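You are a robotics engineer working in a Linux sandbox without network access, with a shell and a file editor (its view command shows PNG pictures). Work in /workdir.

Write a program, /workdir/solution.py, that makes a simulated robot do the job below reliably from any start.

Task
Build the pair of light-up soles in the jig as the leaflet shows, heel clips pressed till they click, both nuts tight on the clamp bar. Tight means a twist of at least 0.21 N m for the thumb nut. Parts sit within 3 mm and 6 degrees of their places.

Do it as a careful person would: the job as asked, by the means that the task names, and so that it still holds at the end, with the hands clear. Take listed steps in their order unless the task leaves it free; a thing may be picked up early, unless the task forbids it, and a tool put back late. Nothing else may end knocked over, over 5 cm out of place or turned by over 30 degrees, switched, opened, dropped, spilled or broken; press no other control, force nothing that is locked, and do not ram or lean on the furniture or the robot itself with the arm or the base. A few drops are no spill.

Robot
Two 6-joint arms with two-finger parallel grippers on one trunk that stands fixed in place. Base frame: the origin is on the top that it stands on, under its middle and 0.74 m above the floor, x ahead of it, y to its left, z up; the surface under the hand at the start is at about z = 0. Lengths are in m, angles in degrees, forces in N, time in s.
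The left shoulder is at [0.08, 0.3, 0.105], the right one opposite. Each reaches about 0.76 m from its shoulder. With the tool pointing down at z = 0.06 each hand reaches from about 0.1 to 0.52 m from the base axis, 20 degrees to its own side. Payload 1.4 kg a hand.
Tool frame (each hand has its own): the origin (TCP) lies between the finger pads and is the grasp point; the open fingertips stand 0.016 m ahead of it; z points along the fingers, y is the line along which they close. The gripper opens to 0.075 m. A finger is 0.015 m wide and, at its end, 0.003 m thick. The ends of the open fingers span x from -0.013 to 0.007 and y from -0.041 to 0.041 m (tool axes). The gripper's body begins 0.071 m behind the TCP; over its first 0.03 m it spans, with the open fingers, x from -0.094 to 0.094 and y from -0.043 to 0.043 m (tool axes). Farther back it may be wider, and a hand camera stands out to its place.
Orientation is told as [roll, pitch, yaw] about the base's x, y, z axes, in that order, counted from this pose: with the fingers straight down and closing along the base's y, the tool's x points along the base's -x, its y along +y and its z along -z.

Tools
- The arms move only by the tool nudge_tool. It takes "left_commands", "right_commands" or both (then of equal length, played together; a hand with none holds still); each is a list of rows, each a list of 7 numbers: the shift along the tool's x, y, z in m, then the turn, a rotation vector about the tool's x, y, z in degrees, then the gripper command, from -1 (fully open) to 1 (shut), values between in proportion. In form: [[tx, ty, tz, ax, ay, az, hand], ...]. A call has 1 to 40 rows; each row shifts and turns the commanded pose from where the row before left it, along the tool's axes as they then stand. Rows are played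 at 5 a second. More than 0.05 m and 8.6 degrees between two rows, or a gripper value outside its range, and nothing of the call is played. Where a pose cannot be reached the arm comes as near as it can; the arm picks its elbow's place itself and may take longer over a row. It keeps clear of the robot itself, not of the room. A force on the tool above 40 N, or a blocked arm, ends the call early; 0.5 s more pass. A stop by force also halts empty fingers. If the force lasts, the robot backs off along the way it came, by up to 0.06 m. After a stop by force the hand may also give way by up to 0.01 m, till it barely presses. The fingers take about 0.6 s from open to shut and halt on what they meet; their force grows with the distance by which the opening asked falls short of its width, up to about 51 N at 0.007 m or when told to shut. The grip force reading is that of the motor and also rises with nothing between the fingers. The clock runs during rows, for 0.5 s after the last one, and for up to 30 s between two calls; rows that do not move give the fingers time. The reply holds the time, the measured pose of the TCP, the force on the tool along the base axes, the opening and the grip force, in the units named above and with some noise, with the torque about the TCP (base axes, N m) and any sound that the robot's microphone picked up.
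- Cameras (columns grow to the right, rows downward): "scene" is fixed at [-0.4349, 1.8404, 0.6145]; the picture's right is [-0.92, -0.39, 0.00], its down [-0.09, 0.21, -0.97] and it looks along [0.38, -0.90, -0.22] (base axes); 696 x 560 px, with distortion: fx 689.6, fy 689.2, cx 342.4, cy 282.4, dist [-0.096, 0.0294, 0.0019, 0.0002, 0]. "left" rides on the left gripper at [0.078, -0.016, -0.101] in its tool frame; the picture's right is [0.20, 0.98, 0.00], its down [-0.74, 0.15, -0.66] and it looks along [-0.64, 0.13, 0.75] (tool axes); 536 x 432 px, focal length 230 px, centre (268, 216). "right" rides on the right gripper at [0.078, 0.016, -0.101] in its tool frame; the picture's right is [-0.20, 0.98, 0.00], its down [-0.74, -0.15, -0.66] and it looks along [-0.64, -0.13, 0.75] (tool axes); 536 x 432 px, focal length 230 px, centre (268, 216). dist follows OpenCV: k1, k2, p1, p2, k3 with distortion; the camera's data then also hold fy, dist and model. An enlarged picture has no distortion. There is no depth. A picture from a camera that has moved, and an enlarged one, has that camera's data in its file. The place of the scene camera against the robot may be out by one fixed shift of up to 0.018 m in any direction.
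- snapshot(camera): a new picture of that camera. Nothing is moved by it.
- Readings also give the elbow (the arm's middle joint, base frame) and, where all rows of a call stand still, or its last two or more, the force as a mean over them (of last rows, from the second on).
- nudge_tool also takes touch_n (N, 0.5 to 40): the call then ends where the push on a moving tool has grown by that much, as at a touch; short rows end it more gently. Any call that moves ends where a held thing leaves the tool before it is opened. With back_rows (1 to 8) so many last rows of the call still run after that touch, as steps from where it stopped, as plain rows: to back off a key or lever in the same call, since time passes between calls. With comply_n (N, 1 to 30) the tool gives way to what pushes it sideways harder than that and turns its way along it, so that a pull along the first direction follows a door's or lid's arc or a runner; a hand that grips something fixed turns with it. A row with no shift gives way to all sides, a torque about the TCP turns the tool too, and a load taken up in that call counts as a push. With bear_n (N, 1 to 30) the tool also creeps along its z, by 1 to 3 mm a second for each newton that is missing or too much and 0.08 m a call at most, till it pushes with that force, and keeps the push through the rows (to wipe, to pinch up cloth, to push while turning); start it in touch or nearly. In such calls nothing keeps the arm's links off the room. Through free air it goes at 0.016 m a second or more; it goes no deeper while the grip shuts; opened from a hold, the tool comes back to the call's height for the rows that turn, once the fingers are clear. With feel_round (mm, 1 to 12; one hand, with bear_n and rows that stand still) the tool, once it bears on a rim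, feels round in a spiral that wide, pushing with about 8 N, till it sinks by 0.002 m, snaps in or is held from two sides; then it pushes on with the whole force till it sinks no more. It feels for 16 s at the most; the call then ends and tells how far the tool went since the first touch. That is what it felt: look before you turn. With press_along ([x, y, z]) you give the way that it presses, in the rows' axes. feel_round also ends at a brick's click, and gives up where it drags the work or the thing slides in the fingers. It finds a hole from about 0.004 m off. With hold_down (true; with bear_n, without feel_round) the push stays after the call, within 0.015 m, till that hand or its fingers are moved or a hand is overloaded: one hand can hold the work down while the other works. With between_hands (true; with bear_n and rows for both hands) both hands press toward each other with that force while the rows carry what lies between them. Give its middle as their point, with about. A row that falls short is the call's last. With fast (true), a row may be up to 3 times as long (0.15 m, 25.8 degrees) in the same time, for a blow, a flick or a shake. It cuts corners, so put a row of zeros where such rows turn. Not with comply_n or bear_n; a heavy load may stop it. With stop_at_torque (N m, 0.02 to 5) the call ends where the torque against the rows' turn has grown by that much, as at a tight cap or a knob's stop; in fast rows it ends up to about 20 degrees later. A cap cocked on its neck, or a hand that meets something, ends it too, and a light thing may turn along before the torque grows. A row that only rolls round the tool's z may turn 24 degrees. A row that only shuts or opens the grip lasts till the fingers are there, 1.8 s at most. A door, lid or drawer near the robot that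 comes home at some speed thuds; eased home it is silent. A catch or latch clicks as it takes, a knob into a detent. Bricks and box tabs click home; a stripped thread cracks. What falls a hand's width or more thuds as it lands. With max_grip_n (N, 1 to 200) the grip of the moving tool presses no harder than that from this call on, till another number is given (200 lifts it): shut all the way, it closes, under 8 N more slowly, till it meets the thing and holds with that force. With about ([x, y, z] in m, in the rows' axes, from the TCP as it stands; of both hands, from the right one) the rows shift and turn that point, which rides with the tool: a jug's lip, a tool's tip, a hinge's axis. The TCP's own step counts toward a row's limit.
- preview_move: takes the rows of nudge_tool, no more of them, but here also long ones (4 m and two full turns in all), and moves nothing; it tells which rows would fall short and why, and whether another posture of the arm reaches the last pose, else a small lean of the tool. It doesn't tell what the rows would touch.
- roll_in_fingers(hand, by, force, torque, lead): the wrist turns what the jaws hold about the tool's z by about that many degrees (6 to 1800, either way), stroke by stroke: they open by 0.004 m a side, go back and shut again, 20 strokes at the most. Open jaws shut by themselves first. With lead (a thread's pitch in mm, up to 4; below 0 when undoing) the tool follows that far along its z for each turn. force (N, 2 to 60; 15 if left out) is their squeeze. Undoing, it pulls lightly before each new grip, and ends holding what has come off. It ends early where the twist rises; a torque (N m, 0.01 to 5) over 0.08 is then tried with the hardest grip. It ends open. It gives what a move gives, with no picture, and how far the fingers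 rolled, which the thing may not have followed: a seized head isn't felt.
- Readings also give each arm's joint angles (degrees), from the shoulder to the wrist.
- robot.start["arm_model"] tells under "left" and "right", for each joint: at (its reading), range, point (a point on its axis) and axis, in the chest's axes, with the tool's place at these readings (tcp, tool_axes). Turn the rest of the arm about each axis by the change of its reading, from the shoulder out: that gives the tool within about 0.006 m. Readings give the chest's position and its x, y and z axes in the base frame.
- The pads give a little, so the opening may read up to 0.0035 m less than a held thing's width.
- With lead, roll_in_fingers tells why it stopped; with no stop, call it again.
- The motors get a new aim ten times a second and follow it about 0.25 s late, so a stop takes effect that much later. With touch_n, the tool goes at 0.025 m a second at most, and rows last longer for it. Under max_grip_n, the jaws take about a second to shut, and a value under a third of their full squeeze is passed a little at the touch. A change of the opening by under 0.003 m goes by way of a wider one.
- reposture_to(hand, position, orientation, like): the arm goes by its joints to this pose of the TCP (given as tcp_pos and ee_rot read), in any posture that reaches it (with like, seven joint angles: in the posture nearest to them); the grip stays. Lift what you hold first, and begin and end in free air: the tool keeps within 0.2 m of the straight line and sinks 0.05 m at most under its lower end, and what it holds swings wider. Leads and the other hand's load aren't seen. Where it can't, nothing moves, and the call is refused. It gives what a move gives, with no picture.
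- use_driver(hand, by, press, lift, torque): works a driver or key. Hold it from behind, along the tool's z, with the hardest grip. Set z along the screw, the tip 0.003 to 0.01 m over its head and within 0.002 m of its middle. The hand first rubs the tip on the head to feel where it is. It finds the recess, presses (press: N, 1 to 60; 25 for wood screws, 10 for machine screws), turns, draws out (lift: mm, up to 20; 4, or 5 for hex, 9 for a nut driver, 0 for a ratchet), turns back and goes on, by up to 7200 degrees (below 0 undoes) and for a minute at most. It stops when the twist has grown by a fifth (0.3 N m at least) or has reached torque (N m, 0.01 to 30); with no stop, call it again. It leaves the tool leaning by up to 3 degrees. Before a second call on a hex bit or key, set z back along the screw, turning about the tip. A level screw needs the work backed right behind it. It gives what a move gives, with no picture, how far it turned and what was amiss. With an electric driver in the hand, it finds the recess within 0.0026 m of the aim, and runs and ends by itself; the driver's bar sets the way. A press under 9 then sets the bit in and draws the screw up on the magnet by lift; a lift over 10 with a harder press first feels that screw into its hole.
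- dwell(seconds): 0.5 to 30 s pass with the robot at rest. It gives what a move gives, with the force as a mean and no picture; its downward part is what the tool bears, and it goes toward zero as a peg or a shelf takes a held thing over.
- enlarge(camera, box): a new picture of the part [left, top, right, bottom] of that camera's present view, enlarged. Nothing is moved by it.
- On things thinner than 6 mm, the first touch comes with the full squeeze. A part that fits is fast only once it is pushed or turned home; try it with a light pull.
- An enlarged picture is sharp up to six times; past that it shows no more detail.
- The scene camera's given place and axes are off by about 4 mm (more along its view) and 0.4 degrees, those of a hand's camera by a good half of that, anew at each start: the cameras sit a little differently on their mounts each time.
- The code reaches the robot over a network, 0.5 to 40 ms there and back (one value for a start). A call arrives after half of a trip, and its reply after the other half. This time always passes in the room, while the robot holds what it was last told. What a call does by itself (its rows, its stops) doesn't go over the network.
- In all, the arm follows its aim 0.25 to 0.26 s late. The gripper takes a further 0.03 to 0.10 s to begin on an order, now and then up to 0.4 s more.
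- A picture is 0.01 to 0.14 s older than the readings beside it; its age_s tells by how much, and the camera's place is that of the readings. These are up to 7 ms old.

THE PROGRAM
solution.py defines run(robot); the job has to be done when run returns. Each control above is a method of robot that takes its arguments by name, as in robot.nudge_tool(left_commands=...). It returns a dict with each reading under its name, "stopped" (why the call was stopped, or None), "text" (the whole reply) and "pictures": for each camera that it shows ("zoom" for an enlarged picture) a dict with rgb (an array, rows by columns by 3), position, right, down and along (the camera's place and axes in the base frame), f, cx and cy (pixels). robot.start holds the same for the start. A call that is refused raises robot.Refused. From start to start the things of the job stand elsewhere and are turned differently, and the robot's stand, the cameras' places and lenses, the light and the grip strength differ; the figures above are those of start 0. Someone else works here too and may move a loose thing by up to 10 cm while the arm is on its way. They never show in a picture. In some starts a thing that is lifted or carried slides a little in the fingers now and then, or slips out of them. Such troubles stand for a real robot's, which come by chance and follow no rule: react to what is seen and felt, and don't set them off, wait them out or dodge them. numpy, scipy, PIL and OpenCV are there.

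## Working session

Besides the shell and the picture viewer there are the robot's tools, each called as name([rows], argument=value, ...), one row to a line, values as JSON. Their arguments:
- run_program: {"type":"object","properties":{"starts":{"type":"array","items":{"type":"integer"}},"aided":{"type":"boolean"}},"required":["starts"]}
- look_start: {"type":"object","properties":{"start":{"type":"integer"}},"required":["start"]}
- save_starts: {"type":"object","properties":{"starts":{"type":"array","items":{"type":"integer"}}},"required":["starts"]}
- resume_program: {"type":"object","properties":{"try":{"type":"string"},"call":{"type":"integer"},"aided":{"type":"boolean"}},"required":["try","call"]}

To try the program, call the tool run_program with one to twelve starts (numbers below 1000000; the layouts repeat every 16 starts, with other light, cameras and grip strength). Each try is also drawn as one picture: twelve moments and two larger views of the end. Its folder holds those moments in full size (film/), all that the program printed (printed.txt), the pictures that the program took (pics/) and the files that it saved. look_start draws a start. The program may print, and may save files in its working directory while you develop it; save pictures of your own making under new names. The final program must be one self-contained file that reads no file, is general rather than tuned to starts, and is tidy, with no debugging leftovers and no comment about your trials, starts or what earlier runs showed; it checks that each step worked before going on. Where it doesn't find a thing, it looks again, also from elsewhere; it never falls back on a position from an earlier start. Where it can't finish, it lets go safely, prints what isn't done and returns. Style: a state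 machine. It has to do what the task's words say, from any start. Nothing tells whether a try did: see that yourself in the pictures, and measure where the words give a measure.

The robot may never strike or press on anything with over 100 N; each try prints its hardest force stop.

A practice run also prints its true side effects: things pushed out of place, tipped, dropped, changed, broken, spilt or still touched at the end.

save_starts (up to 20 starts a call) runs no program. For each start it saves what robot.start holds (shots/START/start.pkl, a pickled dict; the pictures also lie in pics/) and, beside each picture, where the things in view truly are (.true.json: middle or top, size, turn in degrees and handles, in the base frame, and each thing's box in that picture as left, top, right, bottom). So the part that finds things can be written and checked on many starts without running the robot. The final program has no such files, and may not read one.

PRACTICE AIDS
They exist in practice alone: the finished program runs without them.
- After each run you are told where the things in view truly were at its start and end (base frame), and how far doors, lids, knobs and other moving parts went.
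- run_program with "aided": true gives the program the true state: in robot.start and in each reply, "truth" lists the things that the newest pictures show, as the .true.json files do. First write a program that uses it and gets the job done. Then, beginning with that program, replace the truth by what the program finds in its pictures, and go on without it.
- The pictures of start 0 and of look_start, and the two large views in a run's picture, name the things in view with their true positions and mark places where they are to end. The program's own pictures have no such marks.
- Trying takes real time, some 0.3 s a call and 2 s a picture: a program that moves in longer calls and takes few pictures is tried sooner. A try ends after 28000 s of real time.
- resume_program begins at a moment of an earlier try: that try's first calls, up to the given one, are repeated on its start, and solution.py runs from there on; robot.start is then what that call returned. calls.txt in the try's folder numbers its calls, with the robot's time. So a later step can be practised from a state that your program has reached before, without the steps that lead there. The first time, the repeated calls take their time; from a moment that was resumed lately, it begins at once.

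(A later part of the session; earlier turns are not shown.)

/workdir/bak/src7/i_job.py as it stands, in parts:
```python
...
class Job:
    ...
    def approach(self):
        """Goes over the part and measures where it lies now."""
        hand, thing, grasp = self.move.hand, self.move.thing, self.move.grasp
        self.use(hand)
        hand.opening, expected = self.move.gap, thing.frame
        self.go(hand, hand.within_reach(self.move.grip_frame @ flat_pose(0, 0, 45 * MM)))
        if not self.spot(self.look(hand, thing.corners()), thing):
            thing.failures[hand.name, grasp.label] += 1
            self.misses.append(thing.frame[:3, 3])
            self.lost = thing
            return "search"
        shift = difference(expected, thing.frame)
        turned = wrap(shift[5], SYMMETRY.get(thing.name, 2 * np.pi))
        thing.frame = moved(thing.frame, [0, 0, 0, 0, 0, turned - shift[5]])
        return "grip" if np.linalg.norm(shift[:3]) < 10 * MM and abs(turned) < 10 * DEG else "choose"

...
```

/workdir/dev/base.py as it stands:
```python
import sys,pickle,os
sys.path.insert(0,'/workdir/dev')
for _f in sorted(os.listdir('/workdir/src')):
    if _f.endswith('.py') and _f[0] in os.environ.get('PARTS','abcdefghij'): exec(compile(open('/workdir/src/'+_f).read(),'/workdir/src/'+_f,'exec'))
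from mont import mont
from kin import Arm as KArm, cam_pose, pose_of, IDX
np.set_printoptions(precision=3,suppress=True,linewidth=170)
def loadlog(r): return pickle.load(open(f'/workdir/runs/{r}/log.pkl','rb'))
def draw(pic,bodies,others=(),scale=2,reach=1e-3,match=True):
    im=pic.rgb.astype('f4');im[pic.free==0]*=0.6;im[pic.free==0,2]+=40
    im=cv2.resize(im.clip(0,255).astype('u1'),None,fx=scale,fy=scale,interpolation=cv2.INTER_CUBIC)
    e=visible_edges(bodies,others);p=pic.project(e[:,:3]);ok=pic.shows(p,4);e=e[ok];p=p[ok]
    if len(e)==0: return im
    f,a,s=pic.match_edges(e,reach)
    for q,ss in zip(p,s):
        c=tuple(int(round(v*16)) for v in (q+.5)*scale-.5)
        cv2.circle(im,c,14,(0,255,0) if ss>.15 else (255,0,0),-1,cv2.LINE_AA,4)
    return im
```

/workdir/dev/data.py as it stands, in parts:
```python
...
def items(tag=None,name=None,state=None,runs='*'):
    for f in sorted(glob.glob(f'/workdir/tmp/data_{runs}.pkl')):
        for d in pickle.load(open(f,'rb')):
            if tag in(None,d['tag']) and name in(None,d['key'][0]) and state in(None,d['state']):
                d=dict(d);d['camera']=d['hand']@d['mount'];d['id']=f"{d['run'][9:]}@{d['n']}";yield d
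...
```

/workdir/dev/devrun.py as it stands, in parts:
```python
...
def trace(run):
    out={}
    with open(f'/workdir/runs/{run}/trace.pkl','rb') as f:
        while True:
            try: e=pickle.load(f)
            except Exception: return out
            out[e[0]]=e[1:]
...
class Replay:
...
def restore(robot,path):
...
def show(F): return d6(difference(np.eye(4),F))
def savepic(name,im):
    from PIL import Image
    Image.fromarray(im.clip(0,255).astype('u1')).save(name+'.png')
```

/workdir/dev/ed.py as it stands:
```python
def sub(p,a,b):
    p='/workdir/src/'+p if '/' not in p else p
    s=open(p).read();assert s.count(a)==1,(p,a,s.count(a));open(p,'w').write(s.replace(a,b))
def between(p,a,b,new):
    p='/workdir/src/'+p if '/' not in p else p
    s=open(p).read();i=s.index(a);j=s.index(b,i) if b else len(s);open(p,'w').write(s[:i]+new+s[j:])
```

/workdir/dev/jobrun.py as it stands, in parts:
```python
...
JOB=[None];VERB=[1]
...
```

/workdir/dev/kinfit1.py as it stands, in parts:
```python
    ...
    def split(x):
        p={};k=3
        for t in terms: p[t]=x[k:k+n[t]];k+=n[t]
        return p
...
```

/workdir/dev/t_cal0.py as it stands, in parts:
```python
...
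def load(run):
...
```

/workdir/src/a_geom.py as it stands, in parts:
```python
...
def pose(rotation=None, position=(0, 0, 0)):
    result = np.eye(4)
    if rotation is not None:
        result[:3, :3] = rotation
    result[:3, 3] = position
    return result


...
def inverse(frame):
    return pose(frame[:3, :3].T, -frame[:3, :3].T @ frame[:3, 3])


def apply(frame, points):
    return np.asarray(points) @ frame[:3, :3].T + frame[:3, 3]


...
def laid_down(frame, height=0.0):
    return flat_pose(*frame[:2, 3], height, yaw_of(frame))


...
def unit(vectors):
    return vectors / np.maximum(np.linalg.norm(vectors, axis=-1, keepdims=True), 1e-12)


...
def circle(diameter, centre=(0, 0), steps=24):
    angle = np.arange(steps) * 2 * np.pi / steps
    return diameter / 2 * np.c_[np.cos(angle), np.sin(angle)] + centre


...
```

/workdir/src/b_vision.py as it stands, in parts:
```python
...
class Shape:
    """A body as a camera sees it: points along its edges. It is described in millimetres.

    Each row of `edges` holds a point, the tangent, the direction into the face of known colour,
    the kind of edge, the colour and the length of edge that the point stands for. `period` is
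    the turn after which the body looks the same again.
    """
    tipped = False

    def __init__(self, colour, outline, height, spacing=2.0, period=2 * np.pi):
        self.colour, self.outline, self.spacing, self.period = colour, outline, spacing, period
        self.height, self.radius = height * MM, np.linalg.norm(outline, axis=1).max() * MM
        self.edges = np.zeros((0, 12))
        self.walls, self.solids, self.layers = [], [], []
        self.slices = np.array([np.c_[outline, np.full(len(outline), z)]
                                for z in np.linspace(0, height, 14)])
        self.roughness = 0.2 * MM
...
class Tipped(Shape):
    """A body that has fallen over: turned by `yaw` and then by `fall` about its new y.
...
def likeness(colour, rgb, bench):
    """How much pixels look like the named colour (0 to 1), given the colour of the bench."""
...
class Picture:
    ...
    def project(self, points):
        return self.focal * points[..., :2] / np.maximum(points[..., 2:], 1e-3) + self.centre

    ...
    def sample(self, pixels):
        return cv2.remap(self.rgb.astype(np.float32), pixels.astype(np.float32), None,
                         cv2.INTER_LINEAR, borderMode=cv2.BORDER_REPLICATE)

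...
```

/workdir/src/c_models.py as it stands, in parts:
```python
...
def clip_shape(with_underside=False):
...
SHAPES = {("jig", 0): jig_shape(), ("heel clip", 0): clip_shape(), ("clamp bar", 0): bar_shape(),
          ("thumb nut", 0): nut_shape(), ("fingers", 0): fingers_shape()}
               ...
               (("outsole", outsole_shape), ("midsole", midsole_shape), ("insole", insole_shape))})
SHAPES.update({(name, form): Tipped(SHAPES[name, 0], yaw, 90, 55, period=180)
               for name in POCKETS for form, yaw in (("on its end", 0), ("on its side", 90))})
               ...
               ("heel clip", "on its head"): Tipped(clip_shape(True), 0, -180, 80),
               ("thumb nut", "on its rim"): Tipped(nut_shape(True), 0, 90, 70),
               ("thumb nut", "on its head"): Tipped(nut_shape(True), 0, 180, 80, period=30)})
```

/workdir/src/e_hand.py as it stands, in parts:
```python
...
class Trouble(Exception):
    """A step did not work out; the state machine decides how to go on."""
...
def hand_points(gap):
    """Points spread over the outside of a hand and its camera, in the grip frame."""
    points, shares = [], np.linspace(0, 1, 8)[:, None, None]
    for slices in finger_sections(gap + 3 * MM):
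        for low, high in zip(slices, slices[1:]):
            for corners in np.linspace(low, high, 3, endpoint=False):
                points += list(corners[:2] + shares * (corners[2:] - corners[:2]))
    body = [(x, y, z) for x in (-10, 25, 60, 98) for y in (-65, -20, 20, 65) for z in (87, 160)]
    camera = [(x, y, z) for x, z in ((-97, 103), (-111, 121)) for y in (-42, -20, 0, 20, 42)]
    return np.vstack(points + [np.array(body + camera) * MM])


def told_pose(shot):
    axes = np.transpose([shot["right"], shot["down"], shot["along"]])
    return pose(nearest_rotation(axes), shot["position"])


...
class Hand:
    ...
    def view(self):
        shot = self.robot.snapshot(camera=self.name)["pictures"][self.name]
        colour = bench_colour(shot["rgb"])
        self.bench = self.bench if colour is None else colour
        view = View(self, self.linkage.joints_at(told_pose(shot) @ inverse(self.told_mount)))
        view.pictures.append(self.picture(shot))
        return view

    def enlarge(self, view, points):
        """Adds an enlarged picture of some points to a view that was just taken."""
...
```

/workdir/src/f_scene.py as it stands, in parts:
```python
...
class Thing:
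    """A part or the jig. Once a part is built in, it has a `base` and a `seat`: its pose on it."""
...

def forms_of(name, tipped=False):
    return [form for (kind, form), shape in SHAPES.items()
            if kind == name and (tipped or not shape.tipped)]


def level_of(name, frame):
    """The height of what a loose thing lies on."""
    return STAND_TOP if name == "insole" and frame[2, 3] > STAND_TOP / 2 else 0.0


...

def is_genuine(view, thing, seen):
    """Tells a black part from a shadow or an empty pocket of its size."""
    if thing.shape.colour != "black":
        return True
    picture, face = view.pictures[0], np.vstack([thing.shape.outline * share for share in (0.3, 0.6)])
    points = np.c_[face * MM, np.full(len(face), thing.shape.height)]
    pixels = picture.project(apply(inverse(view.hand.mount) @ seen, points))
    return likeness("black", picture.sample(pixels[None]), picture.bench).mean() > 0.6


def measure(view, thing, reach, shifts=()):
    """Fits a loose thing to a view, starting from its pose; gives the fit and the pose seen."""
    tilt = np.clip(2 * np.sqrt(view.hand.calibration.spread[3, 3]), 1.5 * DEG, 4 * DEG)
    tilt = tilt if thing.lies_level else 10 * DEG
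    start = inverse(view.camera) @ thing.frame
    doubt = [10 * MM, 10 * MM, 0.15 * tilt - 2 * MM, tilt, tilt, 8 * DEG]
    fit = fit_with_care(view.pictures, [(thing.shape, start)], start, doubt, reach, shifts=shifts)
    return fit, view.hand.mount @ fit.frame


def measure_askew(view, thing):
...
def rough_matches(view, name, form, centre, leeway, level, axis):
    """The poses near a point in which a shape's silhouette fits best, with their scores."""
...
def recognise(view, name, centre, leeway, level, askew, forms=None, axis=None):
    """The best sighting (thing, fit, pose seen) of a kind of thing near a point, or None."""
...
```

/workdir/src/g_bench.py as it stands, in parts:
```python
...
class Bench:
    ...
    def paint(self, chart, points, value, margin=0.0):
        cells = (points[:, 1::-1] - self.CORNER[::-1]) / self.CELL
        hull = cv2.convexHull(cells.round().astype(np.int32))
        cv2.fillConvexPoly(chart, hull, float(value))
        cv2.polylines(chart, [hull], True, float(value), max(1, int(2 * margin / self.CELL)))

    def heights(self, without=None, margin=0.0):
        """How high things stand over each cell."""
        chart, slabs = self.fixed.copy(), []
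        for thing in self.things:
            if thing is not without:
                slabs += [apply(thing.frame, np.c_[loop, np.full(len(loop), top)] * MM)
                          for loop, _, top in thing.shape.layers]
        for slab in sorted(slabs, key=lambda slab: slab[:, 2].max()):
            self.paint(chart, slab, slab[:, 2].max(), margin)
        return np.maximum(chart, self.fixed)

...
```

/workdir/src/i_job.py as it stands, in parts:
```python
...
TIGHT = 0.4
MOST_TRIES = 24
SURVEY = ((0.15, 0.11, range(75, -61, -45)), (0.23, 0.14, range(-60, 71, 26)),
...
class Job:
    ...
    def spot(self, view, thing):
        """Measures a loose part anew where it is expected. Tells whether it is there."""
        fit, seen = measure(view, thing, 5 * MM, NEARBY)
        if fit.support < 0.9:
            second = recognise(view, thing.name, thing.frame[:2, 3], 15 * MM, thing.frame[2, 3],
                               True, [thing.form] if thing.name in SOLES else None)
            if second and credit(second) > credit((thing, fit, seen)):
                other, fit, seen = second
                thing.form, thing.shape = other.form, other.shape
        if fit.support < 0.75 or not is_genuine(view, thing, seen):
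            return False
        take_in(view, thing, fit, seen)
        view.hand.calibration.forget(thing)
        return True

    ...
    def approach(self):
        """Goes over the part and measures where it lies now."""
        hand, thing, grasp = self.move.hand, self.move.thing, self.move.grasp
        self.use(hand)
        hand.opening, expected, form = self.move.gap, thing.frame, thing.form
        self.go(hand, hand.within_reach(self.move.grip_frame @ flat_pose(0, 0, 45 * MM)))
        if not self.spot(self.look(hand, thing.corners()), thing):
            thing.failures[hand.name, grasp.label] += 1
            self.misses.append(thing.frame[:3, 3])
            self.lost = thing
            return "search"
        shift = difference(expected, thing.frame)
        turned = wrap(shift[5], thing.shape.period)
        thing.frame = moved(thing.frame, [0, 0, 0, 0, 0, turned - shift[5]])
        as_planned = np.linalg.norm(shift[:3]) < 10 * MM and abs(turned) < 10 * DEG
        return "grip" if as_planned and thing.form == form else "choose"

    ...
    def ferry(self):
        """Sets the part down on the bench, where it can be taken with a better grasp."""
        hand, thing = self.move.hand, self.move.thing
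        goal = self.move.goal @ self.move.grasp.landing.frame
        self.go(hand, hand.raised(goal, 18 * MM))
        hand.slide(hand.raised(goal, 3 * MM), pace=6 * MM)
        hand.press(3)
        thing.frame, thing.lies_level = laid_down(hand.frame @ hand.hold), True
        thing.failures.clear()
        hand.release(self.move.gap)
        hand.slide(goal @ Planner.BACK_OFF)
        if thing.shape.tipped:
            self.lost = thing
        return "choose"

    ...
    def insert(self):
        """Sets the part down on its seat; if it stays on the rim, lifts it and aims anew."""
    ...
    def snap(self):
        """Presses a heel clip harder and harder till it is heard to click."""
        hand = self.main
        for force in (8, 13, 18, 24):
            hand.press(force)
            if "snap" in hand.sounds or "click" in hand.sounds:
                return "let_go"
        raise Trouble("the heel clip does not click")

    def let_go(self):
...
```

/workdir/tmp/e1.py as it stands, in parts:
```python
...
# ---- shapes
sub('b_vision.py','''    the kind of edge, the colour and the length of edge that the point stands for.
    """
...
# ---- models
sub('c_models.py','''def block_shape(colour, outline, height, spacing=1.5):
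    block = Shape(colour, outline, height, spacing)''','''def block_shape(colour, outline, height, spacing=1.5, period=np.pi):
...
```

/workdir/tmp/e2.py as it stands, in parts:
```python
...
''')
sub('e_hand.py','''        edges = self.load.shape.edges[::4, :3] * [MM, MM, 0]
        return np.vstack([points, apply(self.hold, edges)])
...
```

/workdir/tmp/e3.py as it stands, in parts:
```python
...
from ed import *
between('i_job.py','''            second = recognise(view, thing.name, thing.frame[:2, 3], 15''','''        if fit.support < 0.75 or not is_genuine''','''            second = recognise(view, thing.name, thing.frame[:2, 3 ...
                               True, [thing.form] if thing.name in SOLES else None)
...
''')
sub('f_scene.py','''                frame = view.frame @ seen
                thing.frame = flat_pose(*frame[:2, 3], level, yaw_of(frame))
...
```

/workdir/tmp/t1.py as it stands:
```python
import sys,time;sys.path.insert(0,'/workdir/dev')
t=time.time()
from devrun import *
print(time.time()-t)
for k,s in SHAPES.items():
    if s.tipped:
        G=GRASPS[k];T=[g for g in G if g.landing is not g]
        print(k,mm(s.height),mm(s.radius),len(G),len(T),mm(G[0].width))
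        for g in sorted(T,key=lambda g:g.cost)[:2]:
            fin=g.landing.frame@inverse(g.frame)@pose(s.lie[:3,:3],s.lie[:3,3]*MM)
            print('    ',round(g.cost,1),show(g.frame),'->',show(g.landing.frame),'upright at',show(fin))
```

```bash
cd /workdir; for r in 035_start96 035_start97; do echo "### $r"; grep -E '^== approach|TIP|FOUND|^!!|spot' runs/$r/log.txt | sed -E 's/ +/ /g; s/grasp.*//; s/thing \[.*//; s/step.*//; s/== approach//; s/ t=[0-9]+//' | awk '/light module/{f=1} f' | cut -c1-110 | head -120; done
```

```text
### 035_start96
 ('light module', 1) [291] 0 left [348. 52. 165.] 
 [295] spot n=1 sup 1.00 seen 165 
 ('light module', 1) [311] 0 left [348. 52. 45.] 
 [314] spot n=1 sup 1.00 seen 135 
 TIP dropped from 11.2
 FOUND light module on its side 0.96 True [337.48 62.92 0. 0. 0. 134.96]
 ('light module', 1) [324] on its side right [348. 36. 90.] 
 [328] spot n=1 sup 1.00 seen 87 
!! grip: the right arm did not get to its goal
 ('light module', 1) [336] on its side right [348. 36. 90.] 
 [339] spot n=1 sup 1.00 seen 168 
!! grip: the right arm did not get to its goal
 ('light module', 1) [345] on its side right [348. 36. 90.] 
 [348] spot n=1 sup 0.98 seen 169 
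 FOUND light module 0 0.99 True [352.63 37.44 0. 0. 0. 89.75]
 ('light module', 1) [364] 0 right final 
 [368] spot n=1 sup 1.00 seen 163 
 ('light module', -1) [391] 0 right [ 348. 52. -120.] 
 [394] spot n=1 sup 1.00 seen 165 
!! ferry: the right arm was stopped: stopped in row 4 (right hand): the held thing left the tool; the commande
 FOUND light module 0 1.0 True [363.3 49.26 0. 0. 0. 44.57]
 ('light module', -1) [413] 0 left [348. 52. 150.] 
 [416] spot n=1 sup 1.00 seen 114 
 TIP dropped from 18.0
 FOUND light module 0 0.98 True [368.11 40.63 0. 0. 0. 154.33]
 ('light module', -1) [428] 0 right final 
 [433] spot n=1 sup 0.98 seen 163 
 ('gel pad', 1) [456] 0 left [348. 52. 75.] 
 [460] spot n=1 sup 0.96 seen 191 
 ('gel pad', 1) [474] 0 right final 
 [479] spot n=5 sup 0.96 seen 185 
 ('gel pad', -1) [533] 0 right [348. 52. -60.] 
 [536] spot n=1 sup 1.00 seen 151 
 TIP dropped from 7.3
 FOUND gel pad 0 0.99 True [356.25 55.75 0. 0. 0. 120.79]
 ('gel pad', -1) [550] 0 right final 
 [555] spot n=1 sup 0.98 seen 196 
 ('arch shank', 1) [578] 0 left [300. 36. 0.] 
 [582] spot n=1 sup 1.00 seen 142 
 TIP dropped from 6.8
 FOUND arch shank 0 0.97 True [307.52 35.41 0. 0. 0. 179.18]
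 ('arch shank', 1) [592] 0 right final 
 [596] spot n=1 sup 1.00 seen 129 
 ('arch shank', -1) [621] 0 right [316. 36. 180.] 
 [624] spot n=1 sup 0.99 seen 142 
 TIP set
 FOUND arch shank 0 0.99 True [ 331.73 37.32 0. -0. -0. -179.82]
 ('arch shank', -1) [642] 0 right final 
 [646] spot n=1 sup 1.00 seen 129 
 ('heel clip', 1) [670] 0 right [348. 68. 135.] 
 [673] spot n=1 sup 0.99 seen 386 
 TIP dropped from 14.0
 FOUND heel clip 0 0.98 True [336.82 76.47 0. 0. 0. 140.8 ]
 ('heel clip', 1) [686] 0 right final 
 [691] spot n=1 sup 0.97 seen 439 
 ('heel clip', -1) [714] 0 left [348. 52. 120.] 
 [718] spot n=1 sup 1.00 seen 382 
 ('heel clip', -1) [732] 0 left [284. 52. 60.] 
 [735] spot n=1 sup 0.97 seen 404 
 TIP set
 FOUND heel clip on its back 0.76 True [274.07 38.95 0. 0. 0. 58.14]
 ('heel clip', -1) [753] on its back left [348. 52. -60.] 
 [756] spot n=18 sup 0.88 seen 472 
 TIP set
 FOUND heel clip 0 0.95 True [345.21 55.44 0. 0. 0. 115.74]
 ('heel clip', -1) [770] 0 right final 
 [774] spot n=1 sup 0.92 seen 434 
!! snap: the heel clip does not click
 ('heel clip', -1) [805] 0 right final 
 [808] spot n=1 sup 0.94 seen 433 
!! snap: the heel clip does not click
 ('heel clip', -1) [836] 0 right final 
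 [839] spot n=1 sup 0.93 seen 437 
!! snap: the heel clip does not click
 ('heel clip', -1) [868] 0 right final 
 [871] spot n=1 sup 0.94 seen 436 
!! snap: the heel clip does not click
 ('heel clip', -1) [901] 0 right final 
 [904] spot n=1 sup 0.93 seen 436 
!! snap: the heel clip does not click
 ('heel clip', -1) [938] 0 right final 
 [941] spot n=1 sup 0.95 seen 433 
!! snap: the heel clip does not click
 ('heel clip', -1) [971] 0 right final 
 [974] spot n=1 sup 0.93 seen 434 
!! snap: the heel clip does not click
 ('heel clip', -1) [1003] 0 right final 
 [1006] spot n=1 sup 0.93 seen 437 
!! snap: the heel clip does not click
 ('heel clip', -1) [1036] 0 right final 
 [1039] spot n=1 sup 0.93 seen 434 
!! snap: the heel clip does not click
 ('heel clip', -1) [1069] 0 right final 
 [1072] spot n=1 sup 0.93 seen 434 
!! snap: the heel clip does not click
!! Not done: right heel clip, left insole, right insole, clamp bar, left thumb nut, right thumb nut
### 035_start97
 ('light module', 1) [216] 0 right [268. 52. -45.] 
 [220] spot n=10 sup 0.03 seen 135 
 FOUND light module 0 0.99 True [432.7 69.48 0. 0. 0. 114.12]
 ('light module', 1) [223] 0 right [268. 52. -30.] 
 [227] spot n=1 sup 0.98 seen 165 
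 TIP set
 FOUND light module 0 0.99 True [255.56 59.87 0. 0. 0. 148.04]
 ('light module', 1) [245] 0 left final 
 [248] spot n=1 sup 1.00 seen 163 
 ('light module', -1) [269] 0 left [268. 52. -30.] 
 [272] spot n=1 sup 1.00 seen 168 
 TIP set
 FOUND light module 0 1.0 True [271.81 61.35 0. 0. 0. 149.37]
 ('light module', -1) [288] 0 left final 
 [291] spot n=1 sup 1.00 seen 163 
 ('gel pad', 1) [315] 0 left [268. 52. -90.] 
 [318] spot n=1 sup 0.97 seen 193 
 TIP set
 FOUND gel pad 0 0.98 True [276.16 50.61 0. 0. 0. 90.2 ]
 ('gel pad', 1) [331] 0 left final 
 [334] spot n=1 sup 0.98 seen 187 
 ('gel pad', -1) [358] 0 left [284. 52. -90.] 
 [361] spot n=1 sup 0.98 seen 196 
 TIP dropped from 26.1
 FOUND gel pad 0 1.0 True [305.02 48.78 0. 0. 0. 79.79]
 ('gel pad', -1) [374] 0 left final 
 [377] spot n=1 sup 0.98 seen 185 
 ('arch shank', 1) [410] 0 left final 
 [413] spot n=1 sup 1.00 seen 130 
 ('arch shank', -1) [434] 0 right [ 268. 52. -120.] 
 [438] spot n=1 sup 1.00 seen 121 
 FOUND arch shank 0 0.99 True [ 393.96 5.3 0. -0. -0. -175.67]
 ('arch shank', -1) [441] 0 left [268. 52. 120.] 
 [444] spot n=1 sup 1.00 seen 160 
 TIP dropped from 27.7
 FOUND arch shank 0 0.99 True [221.6 26.29 0. 0. 0. 123.75]
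 ('arch shank', -1) [455] 0 left final 
 [458] spot n=1 sup 1.00 seen 129 
 ('heel clip', 1) [478] 0 left [ 268. 52. -120.] 
 [481] spot n=1 sup 1.00 seen 391 
 TIP dropped from 19.4
 FOUND heel clip 0 0.95 True [250.25 18.48 0. 0. 0. 54.62]
 ('heel clip', 1) [496] 0 left final 
 [499] spot n=1 sup 0.95 seen 446 
!! snap: the heel clip does not click
 ('heel clip', 1) [527] 0 left final 
 [530] spot n=1 sup 0.94 seen 445 
!! snap: the heel clip does not click
 ('heel clip', 1) [558] 0 left final 
 [561] spot n=1 sup 0.93 seen 445 
!! snap: the heel clip does not click
 ('heel clip', 1) [590] 0 left final 
 [593] spot n=1 sup 0.93 seen 445 
!! snap: the heel clip does not click
 ('heel clip', 1) [625] 0 left final 
 [628] spot n=1 sup 0.95 seen 445 
!! snap: the heel clip does not click
 ('heel clip', 1) [657] 0 left final 
 [660] spot n=1 sup 0.94 seen 443 
!! snap: the heel clip does not click
 ('heel clip', 1) [688] 0 left final 
 [691] spot n=1 sup 0.94 seen 440 
!! snap: the heel clip does not click
 ('heel clip', 1) [716] 0 left final 
 [719] spot n=1 sup 0.94 seen 445 
!! snap: the heel clip does not click
 ('heel clip', 1) [749] 0 left final 
 [752] spot n=1 sup 0.92 seen 445 
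!! snap: the heel clip does not click
 ('heel clip', 1) [784] 0 left final 
 [787] spot n=1 sup 0.93 seen 437 
!! snap: the heel clip does not click
 ('heel clip', 1) [818] 0 left final 
 [821] spot n=1 sup 0.94 seen 446 
!! snap: the heel clip does not click
!! Not done: left heel clip, right heel clip, left insole, right insole, clamp bar, left thumb nut, right thum
```

```bash
cd /workdir; cat dev/v_tr.py; cat dev/h_spot.py; cd dev; python3 v_tr.py 035_start96 2 1.3 691 774 756 808
```

```text
"""v_tr.py RUN cols scale n n n: pictures of a run's trace"""
import sys;sys.path.insert(0,'/workdir/dev')
from devrun import *
from devrun import _unpack
tr=trace(sys.argv[1]);ims=[];labs=[]
for n in map(int,sys.argv[4:]):
    for k,p in _unpack(tr[n][2])['pictures'].items(): ims.append(p['rgb']);labs.append(f'{n} {k}')
mont(ims,'/workdir/tmp/a.png',int(sys.argv[2]),float(sys.argv[3]),labs)
"""harvests the approach views of a part: tmp/spot.pkl"""
from jobrun import *
import re
out=[];name=sys.argv[1]
for run in sys.argv[2:]:
    L=open(f'/workdir/runs/{run}/log.txt').read().split('\n');cks=[]
    for i,l in enumerate(L):
        m=re.match(r"== grip \('%s', -?\d\) \[(\d+)\]"%name,l)
        if m: cks.append(int(m[1]))
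    if not cks: continue
    rp=Replay(run);os.chdir('/workdir/tmp/off')
    for n in cks:
        robot,job=restore(rp,f'/workdir/runs/{run}/ck_{n}_grip.pkl');rp.n=n-2;JOB[0]=job
        view=job.look(job.move.hand,job.move.thing.corners())
        for p in view.pictures: p.rgb=cv2.imencode('.png',p.rgb)[1]
        out.append(dict(run=run,n=n,pics=[p.__dict__ for p in view.pictures],cam=view.camera,frame=job.move.thing.frame))
pickle.dump(out,open(f'/workdir/tmp/spot_{name.split()[-1]}.pkl','wb'));print(len(out))
```

View /workdir/tmp/a.png

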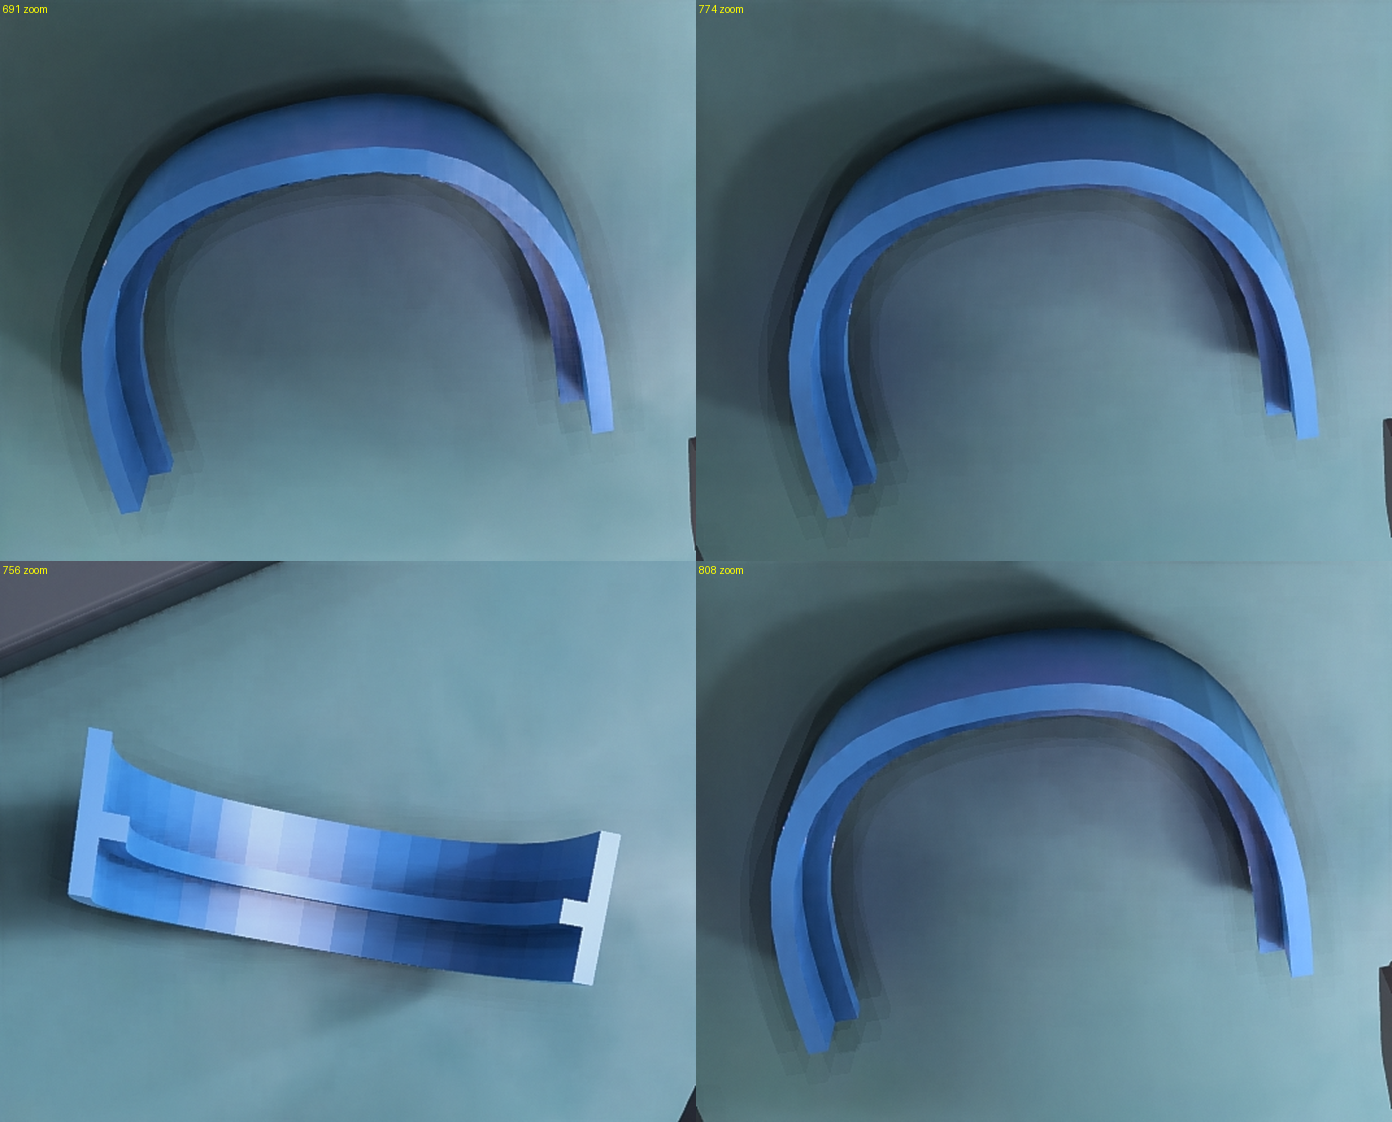

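```bash
cd /workdir; grep -l "does not click" runs/*/log.txt | while read f; do echo $f $(grep -c "does not click" $f); done; grep -n -B9 -A2 "did not get to its goal" runs/035_start96/log.txt | cut -c1-260 | head -40; cd dev; python3 v_tr.py 035_start96 4 0.65 314 348 368 433 536 555 582 596
```

```text
runs/035_start96/log.txt 10
runs/035_start97/log.txt 11
167-   FOUND light module on its side 0.96 True [337.48  62.92   0.     0.     0.   134.96]
168-== choose ('light module', 1) [324] t=450 
169-== approach ('light module', 1) [324] t=450 on its side right [348.  36.  90.] thing [337.48  62.92   0.     0.     0.   134.96] grasp [  1.63  -0.    10.25 -37.42   0.   176.07] gap 49.8
170-   [328] spot n=1 sup 1.00 seen 87 step [ 1.47 -0.29 -1.33  0.06 -0.03  0.14] 
171-== grip ('light module', 1) [328] t=464 
172-   [330] r {'heed': 0} at [344.3   56.76  37.81   9.81  21.68 -44.24] F [ 3.8 -0.4 10. ] T 0.12 gap 49.8 
173-   [331] r {'heed': 0} at [343.87  57.06  37.6    9.74  21.72 -44.32] F [ 2.7 -3.1 11.3] T 0.12 gap 50.0 
174-   [332] r {'heed': 0} at [343.74  57.24  37.45   9.56  21.81 -44.28] F [ 2.2 -6.2 12.9] T 0.14 gap 50.0 
175-   [332] settled [ 3.03 -3.13 10.76 -0.22 -0.9  -0.11]
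176:!! grip: the right arm did not get to its goal
177-== recover ('light module', 1) [333] t=472 
178-== choose ('light module', 1) [336] t=477 
179-== approach ('light module', 1) [336] t=477 on its side right [348.  36.  90.] thing [336.68  64.39   0.     0.     0.   135.1 ] grasp [  1.1   -0.    10.06 -25.05   0.   178.25] gap 49.8
180-   [339] spot n=1 sup 1.00 seen 168 step [-0.67 -0.04 -1.14 -0.05 -0.08 -0.14] 
181-== grip ('light module', 1) [339] t=480 
182-   [341] r {'heed': 0} at [339.05  62.7   26.71   6.18  15.2  -44.86] F [0.5 0.7 2.8] T 0.05 gap 49.8 
183-   [342] r {'heed': 0} at [340.08  62.49  26.71   6.19  15.19 -44.96] F [1.7 0.8 3.1] T 0.03 gap 49.8 
184-   [342] settled [ 0.26  1.   -0.65 -0.1   0.08 -0.32]
185:!! grip: the right arm did not get to its goal
186-== recover ('light module', 1) [343] t=486 
187-== choose ('light module', 1) [345] t=490 
```

View /workdir/tmp/a.png

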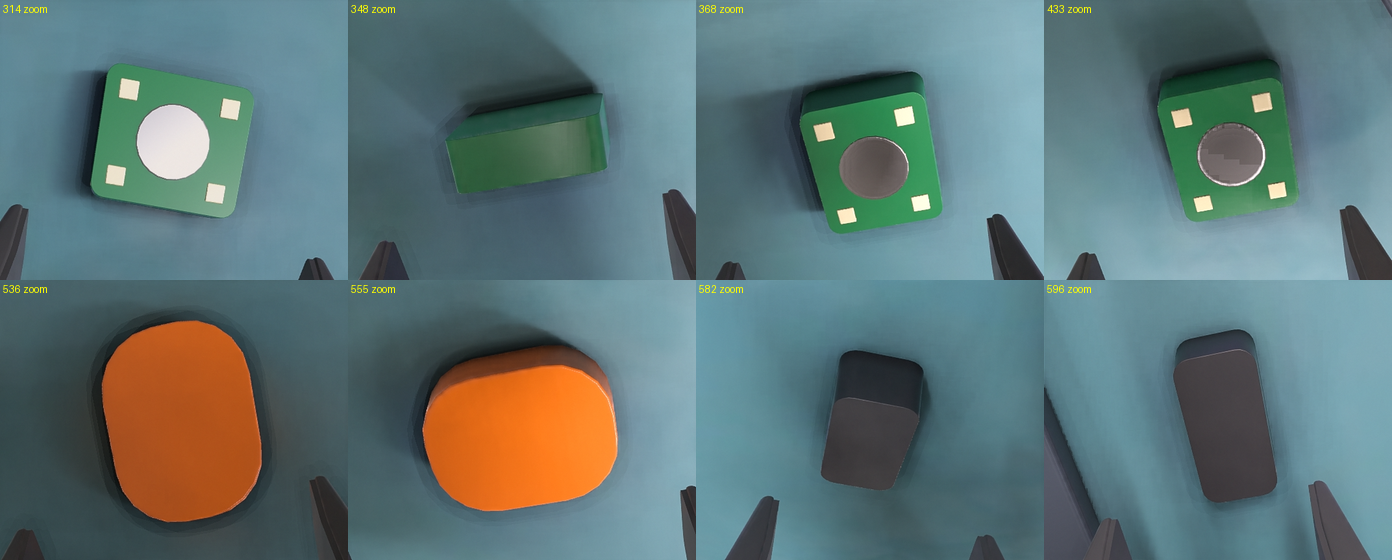

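```bash
cd /workdir; python3 - <<'EOF'
import sys;sys.path.insert(0,'/workdir/dev')
from devrun import *
tr=trace('035_start96')
for n in (326,329,332,333,334,340,342,343,344,349,350,351,352):
    k,kw,r=tr[n]
    if k=='nudge_tool': print(n,len(kw['right_commands']) if 'right_commands' in kw else 'L',r['right_tcp_pos'],r['right_ee_rot'],r['right_ft_force'],r['right_joint angles'],' '.join(l for l in r['text'].split('\n') if not l.startswith(('left_','right_','time_s','chest')))[:250])
print(tr[343][2]['left_tcp_pos'])
print([(j['range']) for j in tr[0][2]['arm_model']['right']['joints']] if 'joints' in tr[0][2]['arm_model']['right'] else tr[0][2]['arm_model']['right'].keys())
EOF
cd dev; python3 v_tr.py 035_start96 2 1 327 338
```

```text
326 29 [0.3443, 0.0369, 0.0652] [-5.6, 23.8, -49.3] [0.9, -0.6, -0.7] [36.0, 46.6, 0.0, 60.4, 81.1, 66.9, 82.4] right joints allow a turn about the tool's z of: [30.0, -40.0]
329 5 [0.3418, 0.0434, 0.0542] [-5.2, 23.6, -50.0] [3.9, -1.2, 7.6] [36.8, 46.3, 0.0, 63.3, 77.5, 66.8, 84.3] right joints allow a turn about the tool's z of: [30.0, -210.0]
332 5 [0.34, 0.0446, 0.0528] [-4.9, 22.8, -49.1] [2.2, -6.2, 12.9] [37.4, 46.0, 0.0, 63.7, 77.0, 67.7, 84.2] right joints allow a turn about the tool's z of: [30.0, -210.0]
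333 4 [0.3415, 0.0451, 0.0525] [-3.3, 22.3, -49.3] [2.7, -2.6, 13.5] [37.4, 44.3, 0.0, 66.4, 74.1, 68.0, 85.1] right joints allow a turn about the tool's z of: [30.0, -210.0]
334 2 [0.3414, 0.0451, 0.0525] [-3.3, 22.3, -49.3] [3.8, -4.3, 13.5] [37.4, 44.3, 0.0, 66.4, 74.1, 68.0, 85.1] right joints allow a turn about the tool's z of: [30.0, -210.0]
340 5 [0.3339, 0.0499, 0.0436] [-4.8, 16.0, -48.1] [0.9, -0.2, 4.2] [40.6, 45.3, 0.0, 64.4, 75.6, 74.2, 87.3] right joints allow a turn about the tool's z of: [20.0, -210.0]
342 5 [0.3354, 0.0502, 0.0424] [-4.9, 15.3, -48.9] [1.7, 0.8, 3.1] [40.7, 45.4, 0.0, 64.3, 75.6, 74.8, 88.2] right joints allow a turn about the tool's z of: [20.0, -90.0]
343 6 [0.3346, 0.0514, 0.0421] [-3.8, 15.2, -48.5] [2.0, -0.2, 9.6] [40.9, 44.3, 0.0, 66.1, 73.7, 74.9, 88.4] right joints allow a turn about the tool's z of: [20.0, -210.0]
344 2 [0.3346, 0.0514, 0.0421] [-3.8, 15.2, -48.5] [2.5, -0.8, 9.5] [40.9, 44.3, 0.0, 66.2, 73.7, 74.9, 88.4] right joints allow a turn about the tool's z of: [20.0, -210.0]
349 5 [0.3272, 0.0537, 0.0432] [2.5, 18.3, 133.6] [-0.3, 0.8, -0.3] [64.1, 54.1, 0.0, 49.7, 85.3, 106.2, -67.9] right joints allow a turn about the tool's z of: [10.0, -50.0]
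350 5 [0.3289, 0.054, 0.0469] [2.4, 18.2, 133.4] [0.1, 0.6, 0.4] [63.8, 54.4, 0.0, 48.1, 86.3, 106.1, -67.9] right joints allow a turn about the tool's z of: [10.0, -50.0]
351 5 [0.3285, 0.0531, 0.0475] [2.7, 18.3, 133.5] [-2.5, -3.1, -0.2] [63.8, 54.5, 0.0, 47.9, 86.8, 106.1, -68.0] right joints allow a turn about the tool's z of: [10.0, -40.0]
352 7 [0.3314, 0.0503, 0.0264] [2.8, 18.2, 133.4] [0.6, 1.7, -0.3] [63.3, 54.2, 0.0, 53.2, 81.7, 106.1, -68.4] right joints allow a turn about the tool's z of: [30.0, -40.0]
[0.1705, 0.4766, 0.1666]
dict_keys(['at', 'range', 'point', 'axis', 'slides', 'tcp', 'tool_axes'])
```

View /workdir/tmp/a.png

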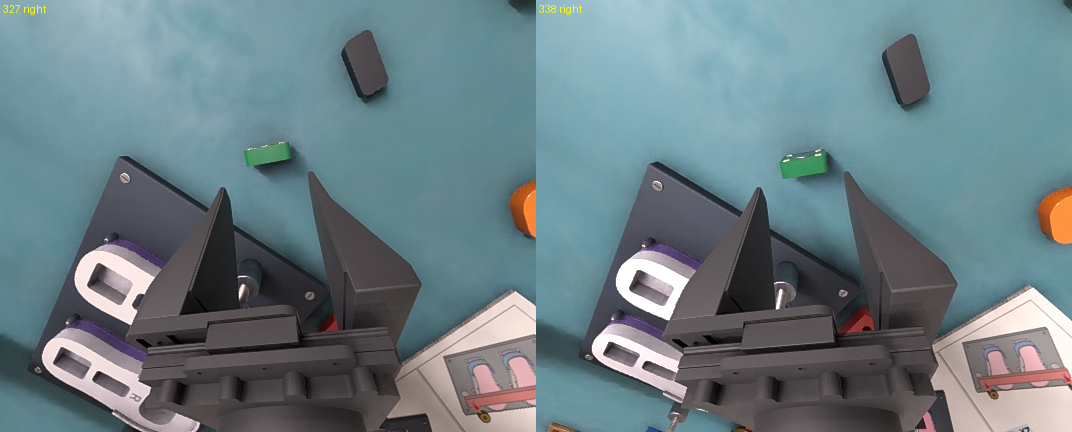

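```bash
cd /workdir; cat > tmp/e4.py <<'EOF'
import sys;sys.path.insert(0,'/workdir/dev')
from ed import *
between('e_hand.py','''    body = [(x, y, z) for x in (-10, 25''','''def told_pose''','''    body = [(x, y, 87) for x in np.linspace(-10, 98, 8) for y in np.linspace(-65, 65, 9)]
    body += [(x, y, z) for x in (-10, 98) for y in np.linspace(-65, 65, 7) for z in (120, 160)]
    camera = [(x, y, z) for x, z in ((-80, 103), (-97, 103), (-111, 121))
              for y in np.linspace(-42, 42, 6)]
    return np.vstack(points + [np.array(body + camera) * MM])


''')
sub('g_bench.py','''        """How high things stand over each cell."""''','''        """How high things stand over each cell; tall ones are given a wider berth."""''')
sub('g_bench.py','''            self.paint(chart, slab, slab[:, 2].max(), margin)
''','''            top = slab[:, 2].max()
            self.paint(chart, slab, top, max(margin, 8 * MM * (top > 55 * MM)))
''')
sub('b_vision.py','''    tipped = False
''','''    tipped, lie = False, np.eye(4)
''')
between('c_models.py','''SHAPES.update({(name, form): Tipped(SHAPES[name, 0], yaw''','''               ("thumb nut", "on its rim")''','''SHAPES.update({(name, form): Tipped(SHAPES[name, 0], yaw, 90, 55)
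               for name in POCKETS for form, yaw in (("on its end", 0), ("on its side", 90))})
SHAPES.update({("light module", "on its head"): Tipped(SHAPES["light module", 0], 0, 180, 80, 180),
               ("heel clip", "on its back"): Tipped(clip_shape(True), 0, -90, 55),
               ("heel clip", "on its ends"): Tipped(clip_shape(True), 0, 90, 55),
               ("heel clip", "on its head"): Tipped(clip_shape(True), 180, 180, 80),
''')
between('f_scene.py','def is_genuine','def measure(','''def is_genuine(view, thing, seen):
    """Tells a black part from a shadow or a pocket, and a light module's top from its back."""
    shape, picture, frame = thing.shape, view.pictures[0], inverse(view.hand.mount) @ seen

    def likeness_at(loop, height):
        pixels = picture.project(apply(frame, np.c_[loop, np.full(len(loop), height)] * MM))
        return likeness(shape.colour, picture.sample(pixels[None]), picture.bench).mean()

    if shape.colour == "black":
        face = np.vstack([shape.outline * share for share in (0.3, 0.6)])
        return likeness_at(face, shape.height / MM) > 0.6
    if thing.name == "light module":
        frame = frame @ pose(shape.lie[:3, :3], shape.lie[:3, 3] * MM)
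        toward_top = -unit(apply(frame, 6 * MM * UP)) @ frame[:3, 2]
        is_plain = likeness_at(circle(7), 11.4 * (toward_top > 0)) > 0.5
        return abs(toward_top) < 0.3 or is_plain == (toward_top < 0)
    return True


''')
between('f_scene.py','def forms_of','def level_of','''def forms_of(name, tipped=False):
    """The forms to look for. A heel clip on its head passes for upright till it fails to click."""
    return [form for (kind, form), shape in SHAPES.items() if kind == name
            and (tipped or not shape.tipped) and (kind, form) != ("heel clip", "on its head")]


''')
between('i_job.py','''        if fit.support < 0.9:
            second = recognise''','''        if fit.support < 0.75 or not is_genuine''','''        if fit.support < 0.9 or not is_genuine(view, thing, seen):
            second = recognise(view, thing.name, thing.frame[:2, 3], 15 * MM, thing.frame[2, 3],
                               True, [thing.form])
            if second and (second[1].support > fit.support or not is_genuine(view, thing, seen)):
                _, fit, seen = second
''')
sub('i_job.py','''expected, form = self.move.gap, thing.frame, thing.form''','''expected = self.move.gap, thing.frame''')
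sub('i_job.py','''as_planned and thing.form == form else''','''as_planned else''')
sub('i_job.py','''        if thing.shape.tipped:
            self.lost = thing
''','''        if self.move.grasp.landing is not self.move.grasp:
            self.lost = thing
''')
sub('i_job.py','''        raise Trouble("the heel clip does not click")
''','''        hand.load.form, hand.load.shape = "on its head", SHAPES["heel clip", "on its head"]
        raise Trouble("the heel clip does not click; it may be upside down")
''')
sub('i_job.py','MOST_TRIES = 24','MOST_TRIES = 30')
EOF
python3 tmp/e4.py; python3 tmp/t1.py | grep -A2 head; cat > tmp/t2.py <<'EOF'
import sys; sys.path.insert(0,'/workdir/dev')
from jobrun import *
# on-its-back clip: both orientations
def views(run,ck,n,zoom):
    rp=Replay(run);robot,job=restore(rp,f'/workdir/runs/{run}/ck_{ck}.pkl');rp.n=n-1;JOB[0]=job;os.chdir('/workdir/tmp/off')
    tr=rp.tr;h=job.hands[tr[n][1]['camera']=='right'];h.gap=tr[n-1][2].get(h.name+'_finger_gap',h.gap)
    v=h.view()
    if zoom: h.enlarge(v,np.array([[.3,0,0],[.31,0,0]]))
    return v
for run,ck,n,z,c in(('035_start96','753_choose',755,1,(.274,.039)),('035_start96','753_choose',755,0,(.274,.039)),('035_start96','753_choose',753,0,(.274,.039)),('034_start93','495_search',497,0,(.303,.081))):
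    v=views(run,ck,n,z);ims=[]
    for form in('on its back','on its ends'):
        for s,f in rough_matches(v,'heel clip',form,np.array(c),.02,0,None):
            t=Thing('heel clip',form,f);fit,seen=measure(v,t,3*MM);t.frame=laid_down(v.frame@seen);fit2,seen2=measure(v,t,4*MM)
            print(n,z,form,round(s,2),round(fit.support,2),round(fit2.support,2),show(v.frame@seen2))
            if z: ims.append(draw(v.pictures[1],[(t.shape,fit2.frame)],scale=1.3))
    if z: savepic('/workdir/tmp/a',np.hstack(ims[:2]))
EOF
python3 tmp/t2.py
```

```text
('light module', 'on its head') 11.4 19.8 52 4 27.8
     15.5 [-2.57  0.    6.04  0.   40.    0.  ] -> [ -0.6   -0.    13.87   0.   -44.     0.  ] upright at [-5.67 -0.   16.99  0.   96.    0.  ]
     15.5 [  2.57  -0.     6.04 -61.56   0.   169.14] -> [ -0.6    0.    13.87   0.   -44.     0.  ] upright at [ -5.67   0.    16.99 133.77   0.   120.44]
--
('heel clip', 'on its head') 18.6 39.0 26 2 66.5
     15.5 [ 9.11 -0.    6.34  0.   40.    0.  ] -> [  -4.63   -0.     30.32  -67.43   -0.   -166.89] upright at [  8.75  -0.    22.25   0.   -96.    -0.  ]
     21.2 [  8.71  -0.     6.72  73.21  -0.   164.44] -> [-4.62 -0.   30.07  0.   34.    0.  ] upright at [  8.59  -0.    22.81   0.   -98.    -0.  ]
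--
('thumb nut', 'on its head') 16.0 14.6 312 24 29.1
     15.5 [-2.59  0.    6.04  0.   40.    0.  ] -> [  1.4   0.   12.5   0.  -44.    0. ] upright at [-8.24  0.   16.1   0.   96.    0.  ]
     15.5 [ -2.25  -1.29   6.04 -10.47  39.07  28.76] -> [  1.4    0.    12.54   0.   -44.     0.  ] upright at [-8.24  0.   16.14 25.07 93.57 22.58]
755 1 on its back 0.51 0.7 0.7 [ 275.51   39.79    1.92    0.74   -0.62 -120.96]
755 1 on its back 0.5 0.89 0.88 [275.67  39.77   2.1   -0.67  -0.4   58.9 ]
755 1 on its ends 0.31 0.54 0.54 [274.71  38.9    0.65  -1.74   3.1   58.9 ]
755 1 on its ends 0.31 0.54 0.55 [ 274.71   38.92    0.67   -3.56   -2.01 -121.02]
755 0 on its back 0.51 0.73 0.73 [ 275.53   39.78    1.35    0.94   -0.26 -121.23]
755 0 on its back 0.5 0.83 0.82 [275.37  39.8    1.55  -0.48   0.14  58.77]
755 0 on its ends 0.31 0.6 0.61 [274.84  39.3    0.42  -1.4    2.49  59.  ]
755 0 on its ends 0.31 0.46 0.43 [ 275.04   39.5     0.45    0.55    0.17 -121.51]
753 0 on its back 0.36 0.83 0.82 [275.2   40.08   0.7    0.09  -0.42  57.95]
753 0 on its back 0.35 0.76 0.76 [ 275.05   39.97    0.68    0.32    0.31 -122.13]
753 0 on its ends 0.08 0.23 0.2 [ 287.9    53.26   -0.14   -0.14   -0.13 -102.33]
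753 0 on its ends 0.08 0.21 0.2 [287.7   52.78  -0.13  -0.09   0.15  76.28]
497 0 on its back 0.84 0.68 0.75 [ 303.62   80.92    0.23   -0.22   -0.33 -118.06]
497 0 on its back 0.83 0.87 0.87 [303.19  80.93   0.78   0.04   0.33  61.51]
497 0 on its ends 0.56 0.49 0.49 [313.97  72.94   0.39   0.33  -0.38  68.04]
497 0 on its ends 0.55 0.57 0.59 [ 314.56   75.17    1.31    2.46    1.56 -115.8 ]
```

View /workdir/tmp/a.png

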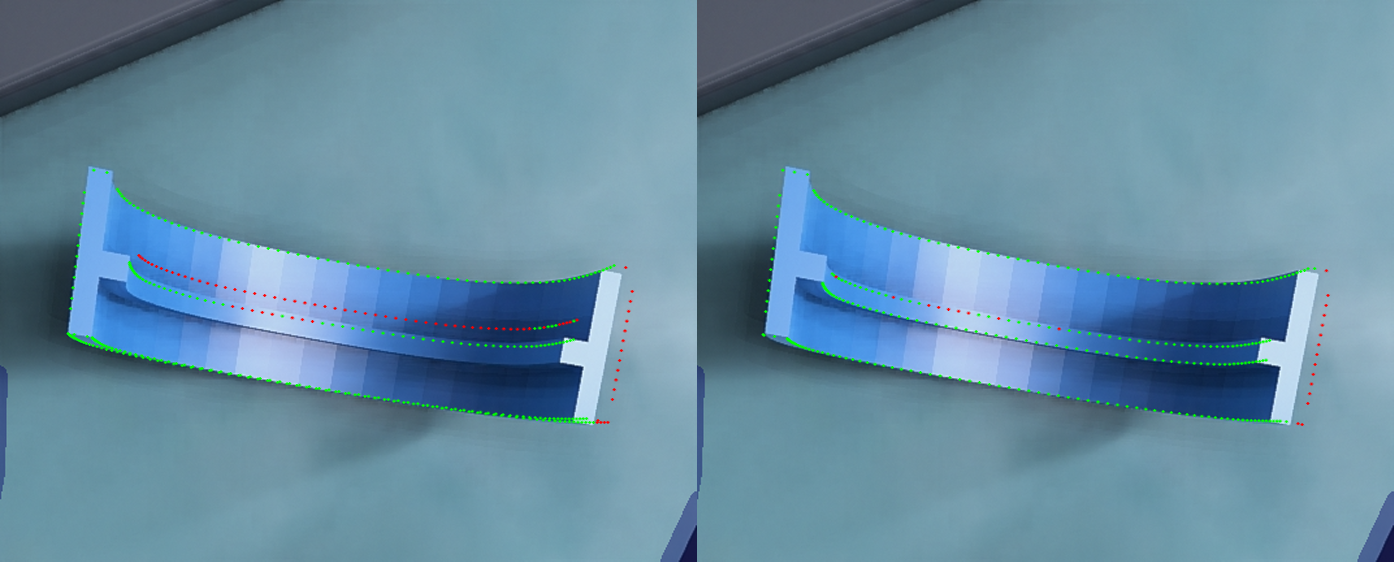

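```bash
cd /workdir; cat > tmp/e5.py <<'EOF'
import sys;sys.path.insert(0,'/workdir/dev')
from ed import *
sub('f_scene.py','''    tilt = tilt if thing.lies_level else 10 * DEG
''','''    tilt = tilt if thing.lies_level and not thing.shape.tipped else 10 * DEG
''')
EOF
python3 tmp/e5.py; python3 tmp/t2.py | grep back
```

```text
755 1 on its back 0.51 0.69 0.7 [ 277.     38.98    3.01    2.37   -3.45 -121.  ]
755 1 on its back 0.5 0.89 0.73 [282.82  35.27   2.59  -8.73  -3.88  58.03]
755 0 on its back 0.51 0.75 0.75 [ 277.65   38.61    2.78    3.43   -4.33 -121.25]
755 0 on its back 0.5 0.88 0.75 [281.81  35.59   1.16  -7.53  -2.55  57.96]
753 0 on its back 0.36 0.87 0.87 [276.96  39.69   2.48  -4.65  -2.18  58.3 ]
753 0 on its back 0.35 0.82 0.81 [ 277.06   39.44    2.28    2.57   -5.6  -121.64]
497 0 on its back 0.84 0.63 0.69 [ 306.44   79.77   -1.39    1.81   -6.11 -119.37]
497 0 on its back 0.83 0.89 0.89 [305.58  79.83  -0.31  -3.9   -2.53  61.52]
```

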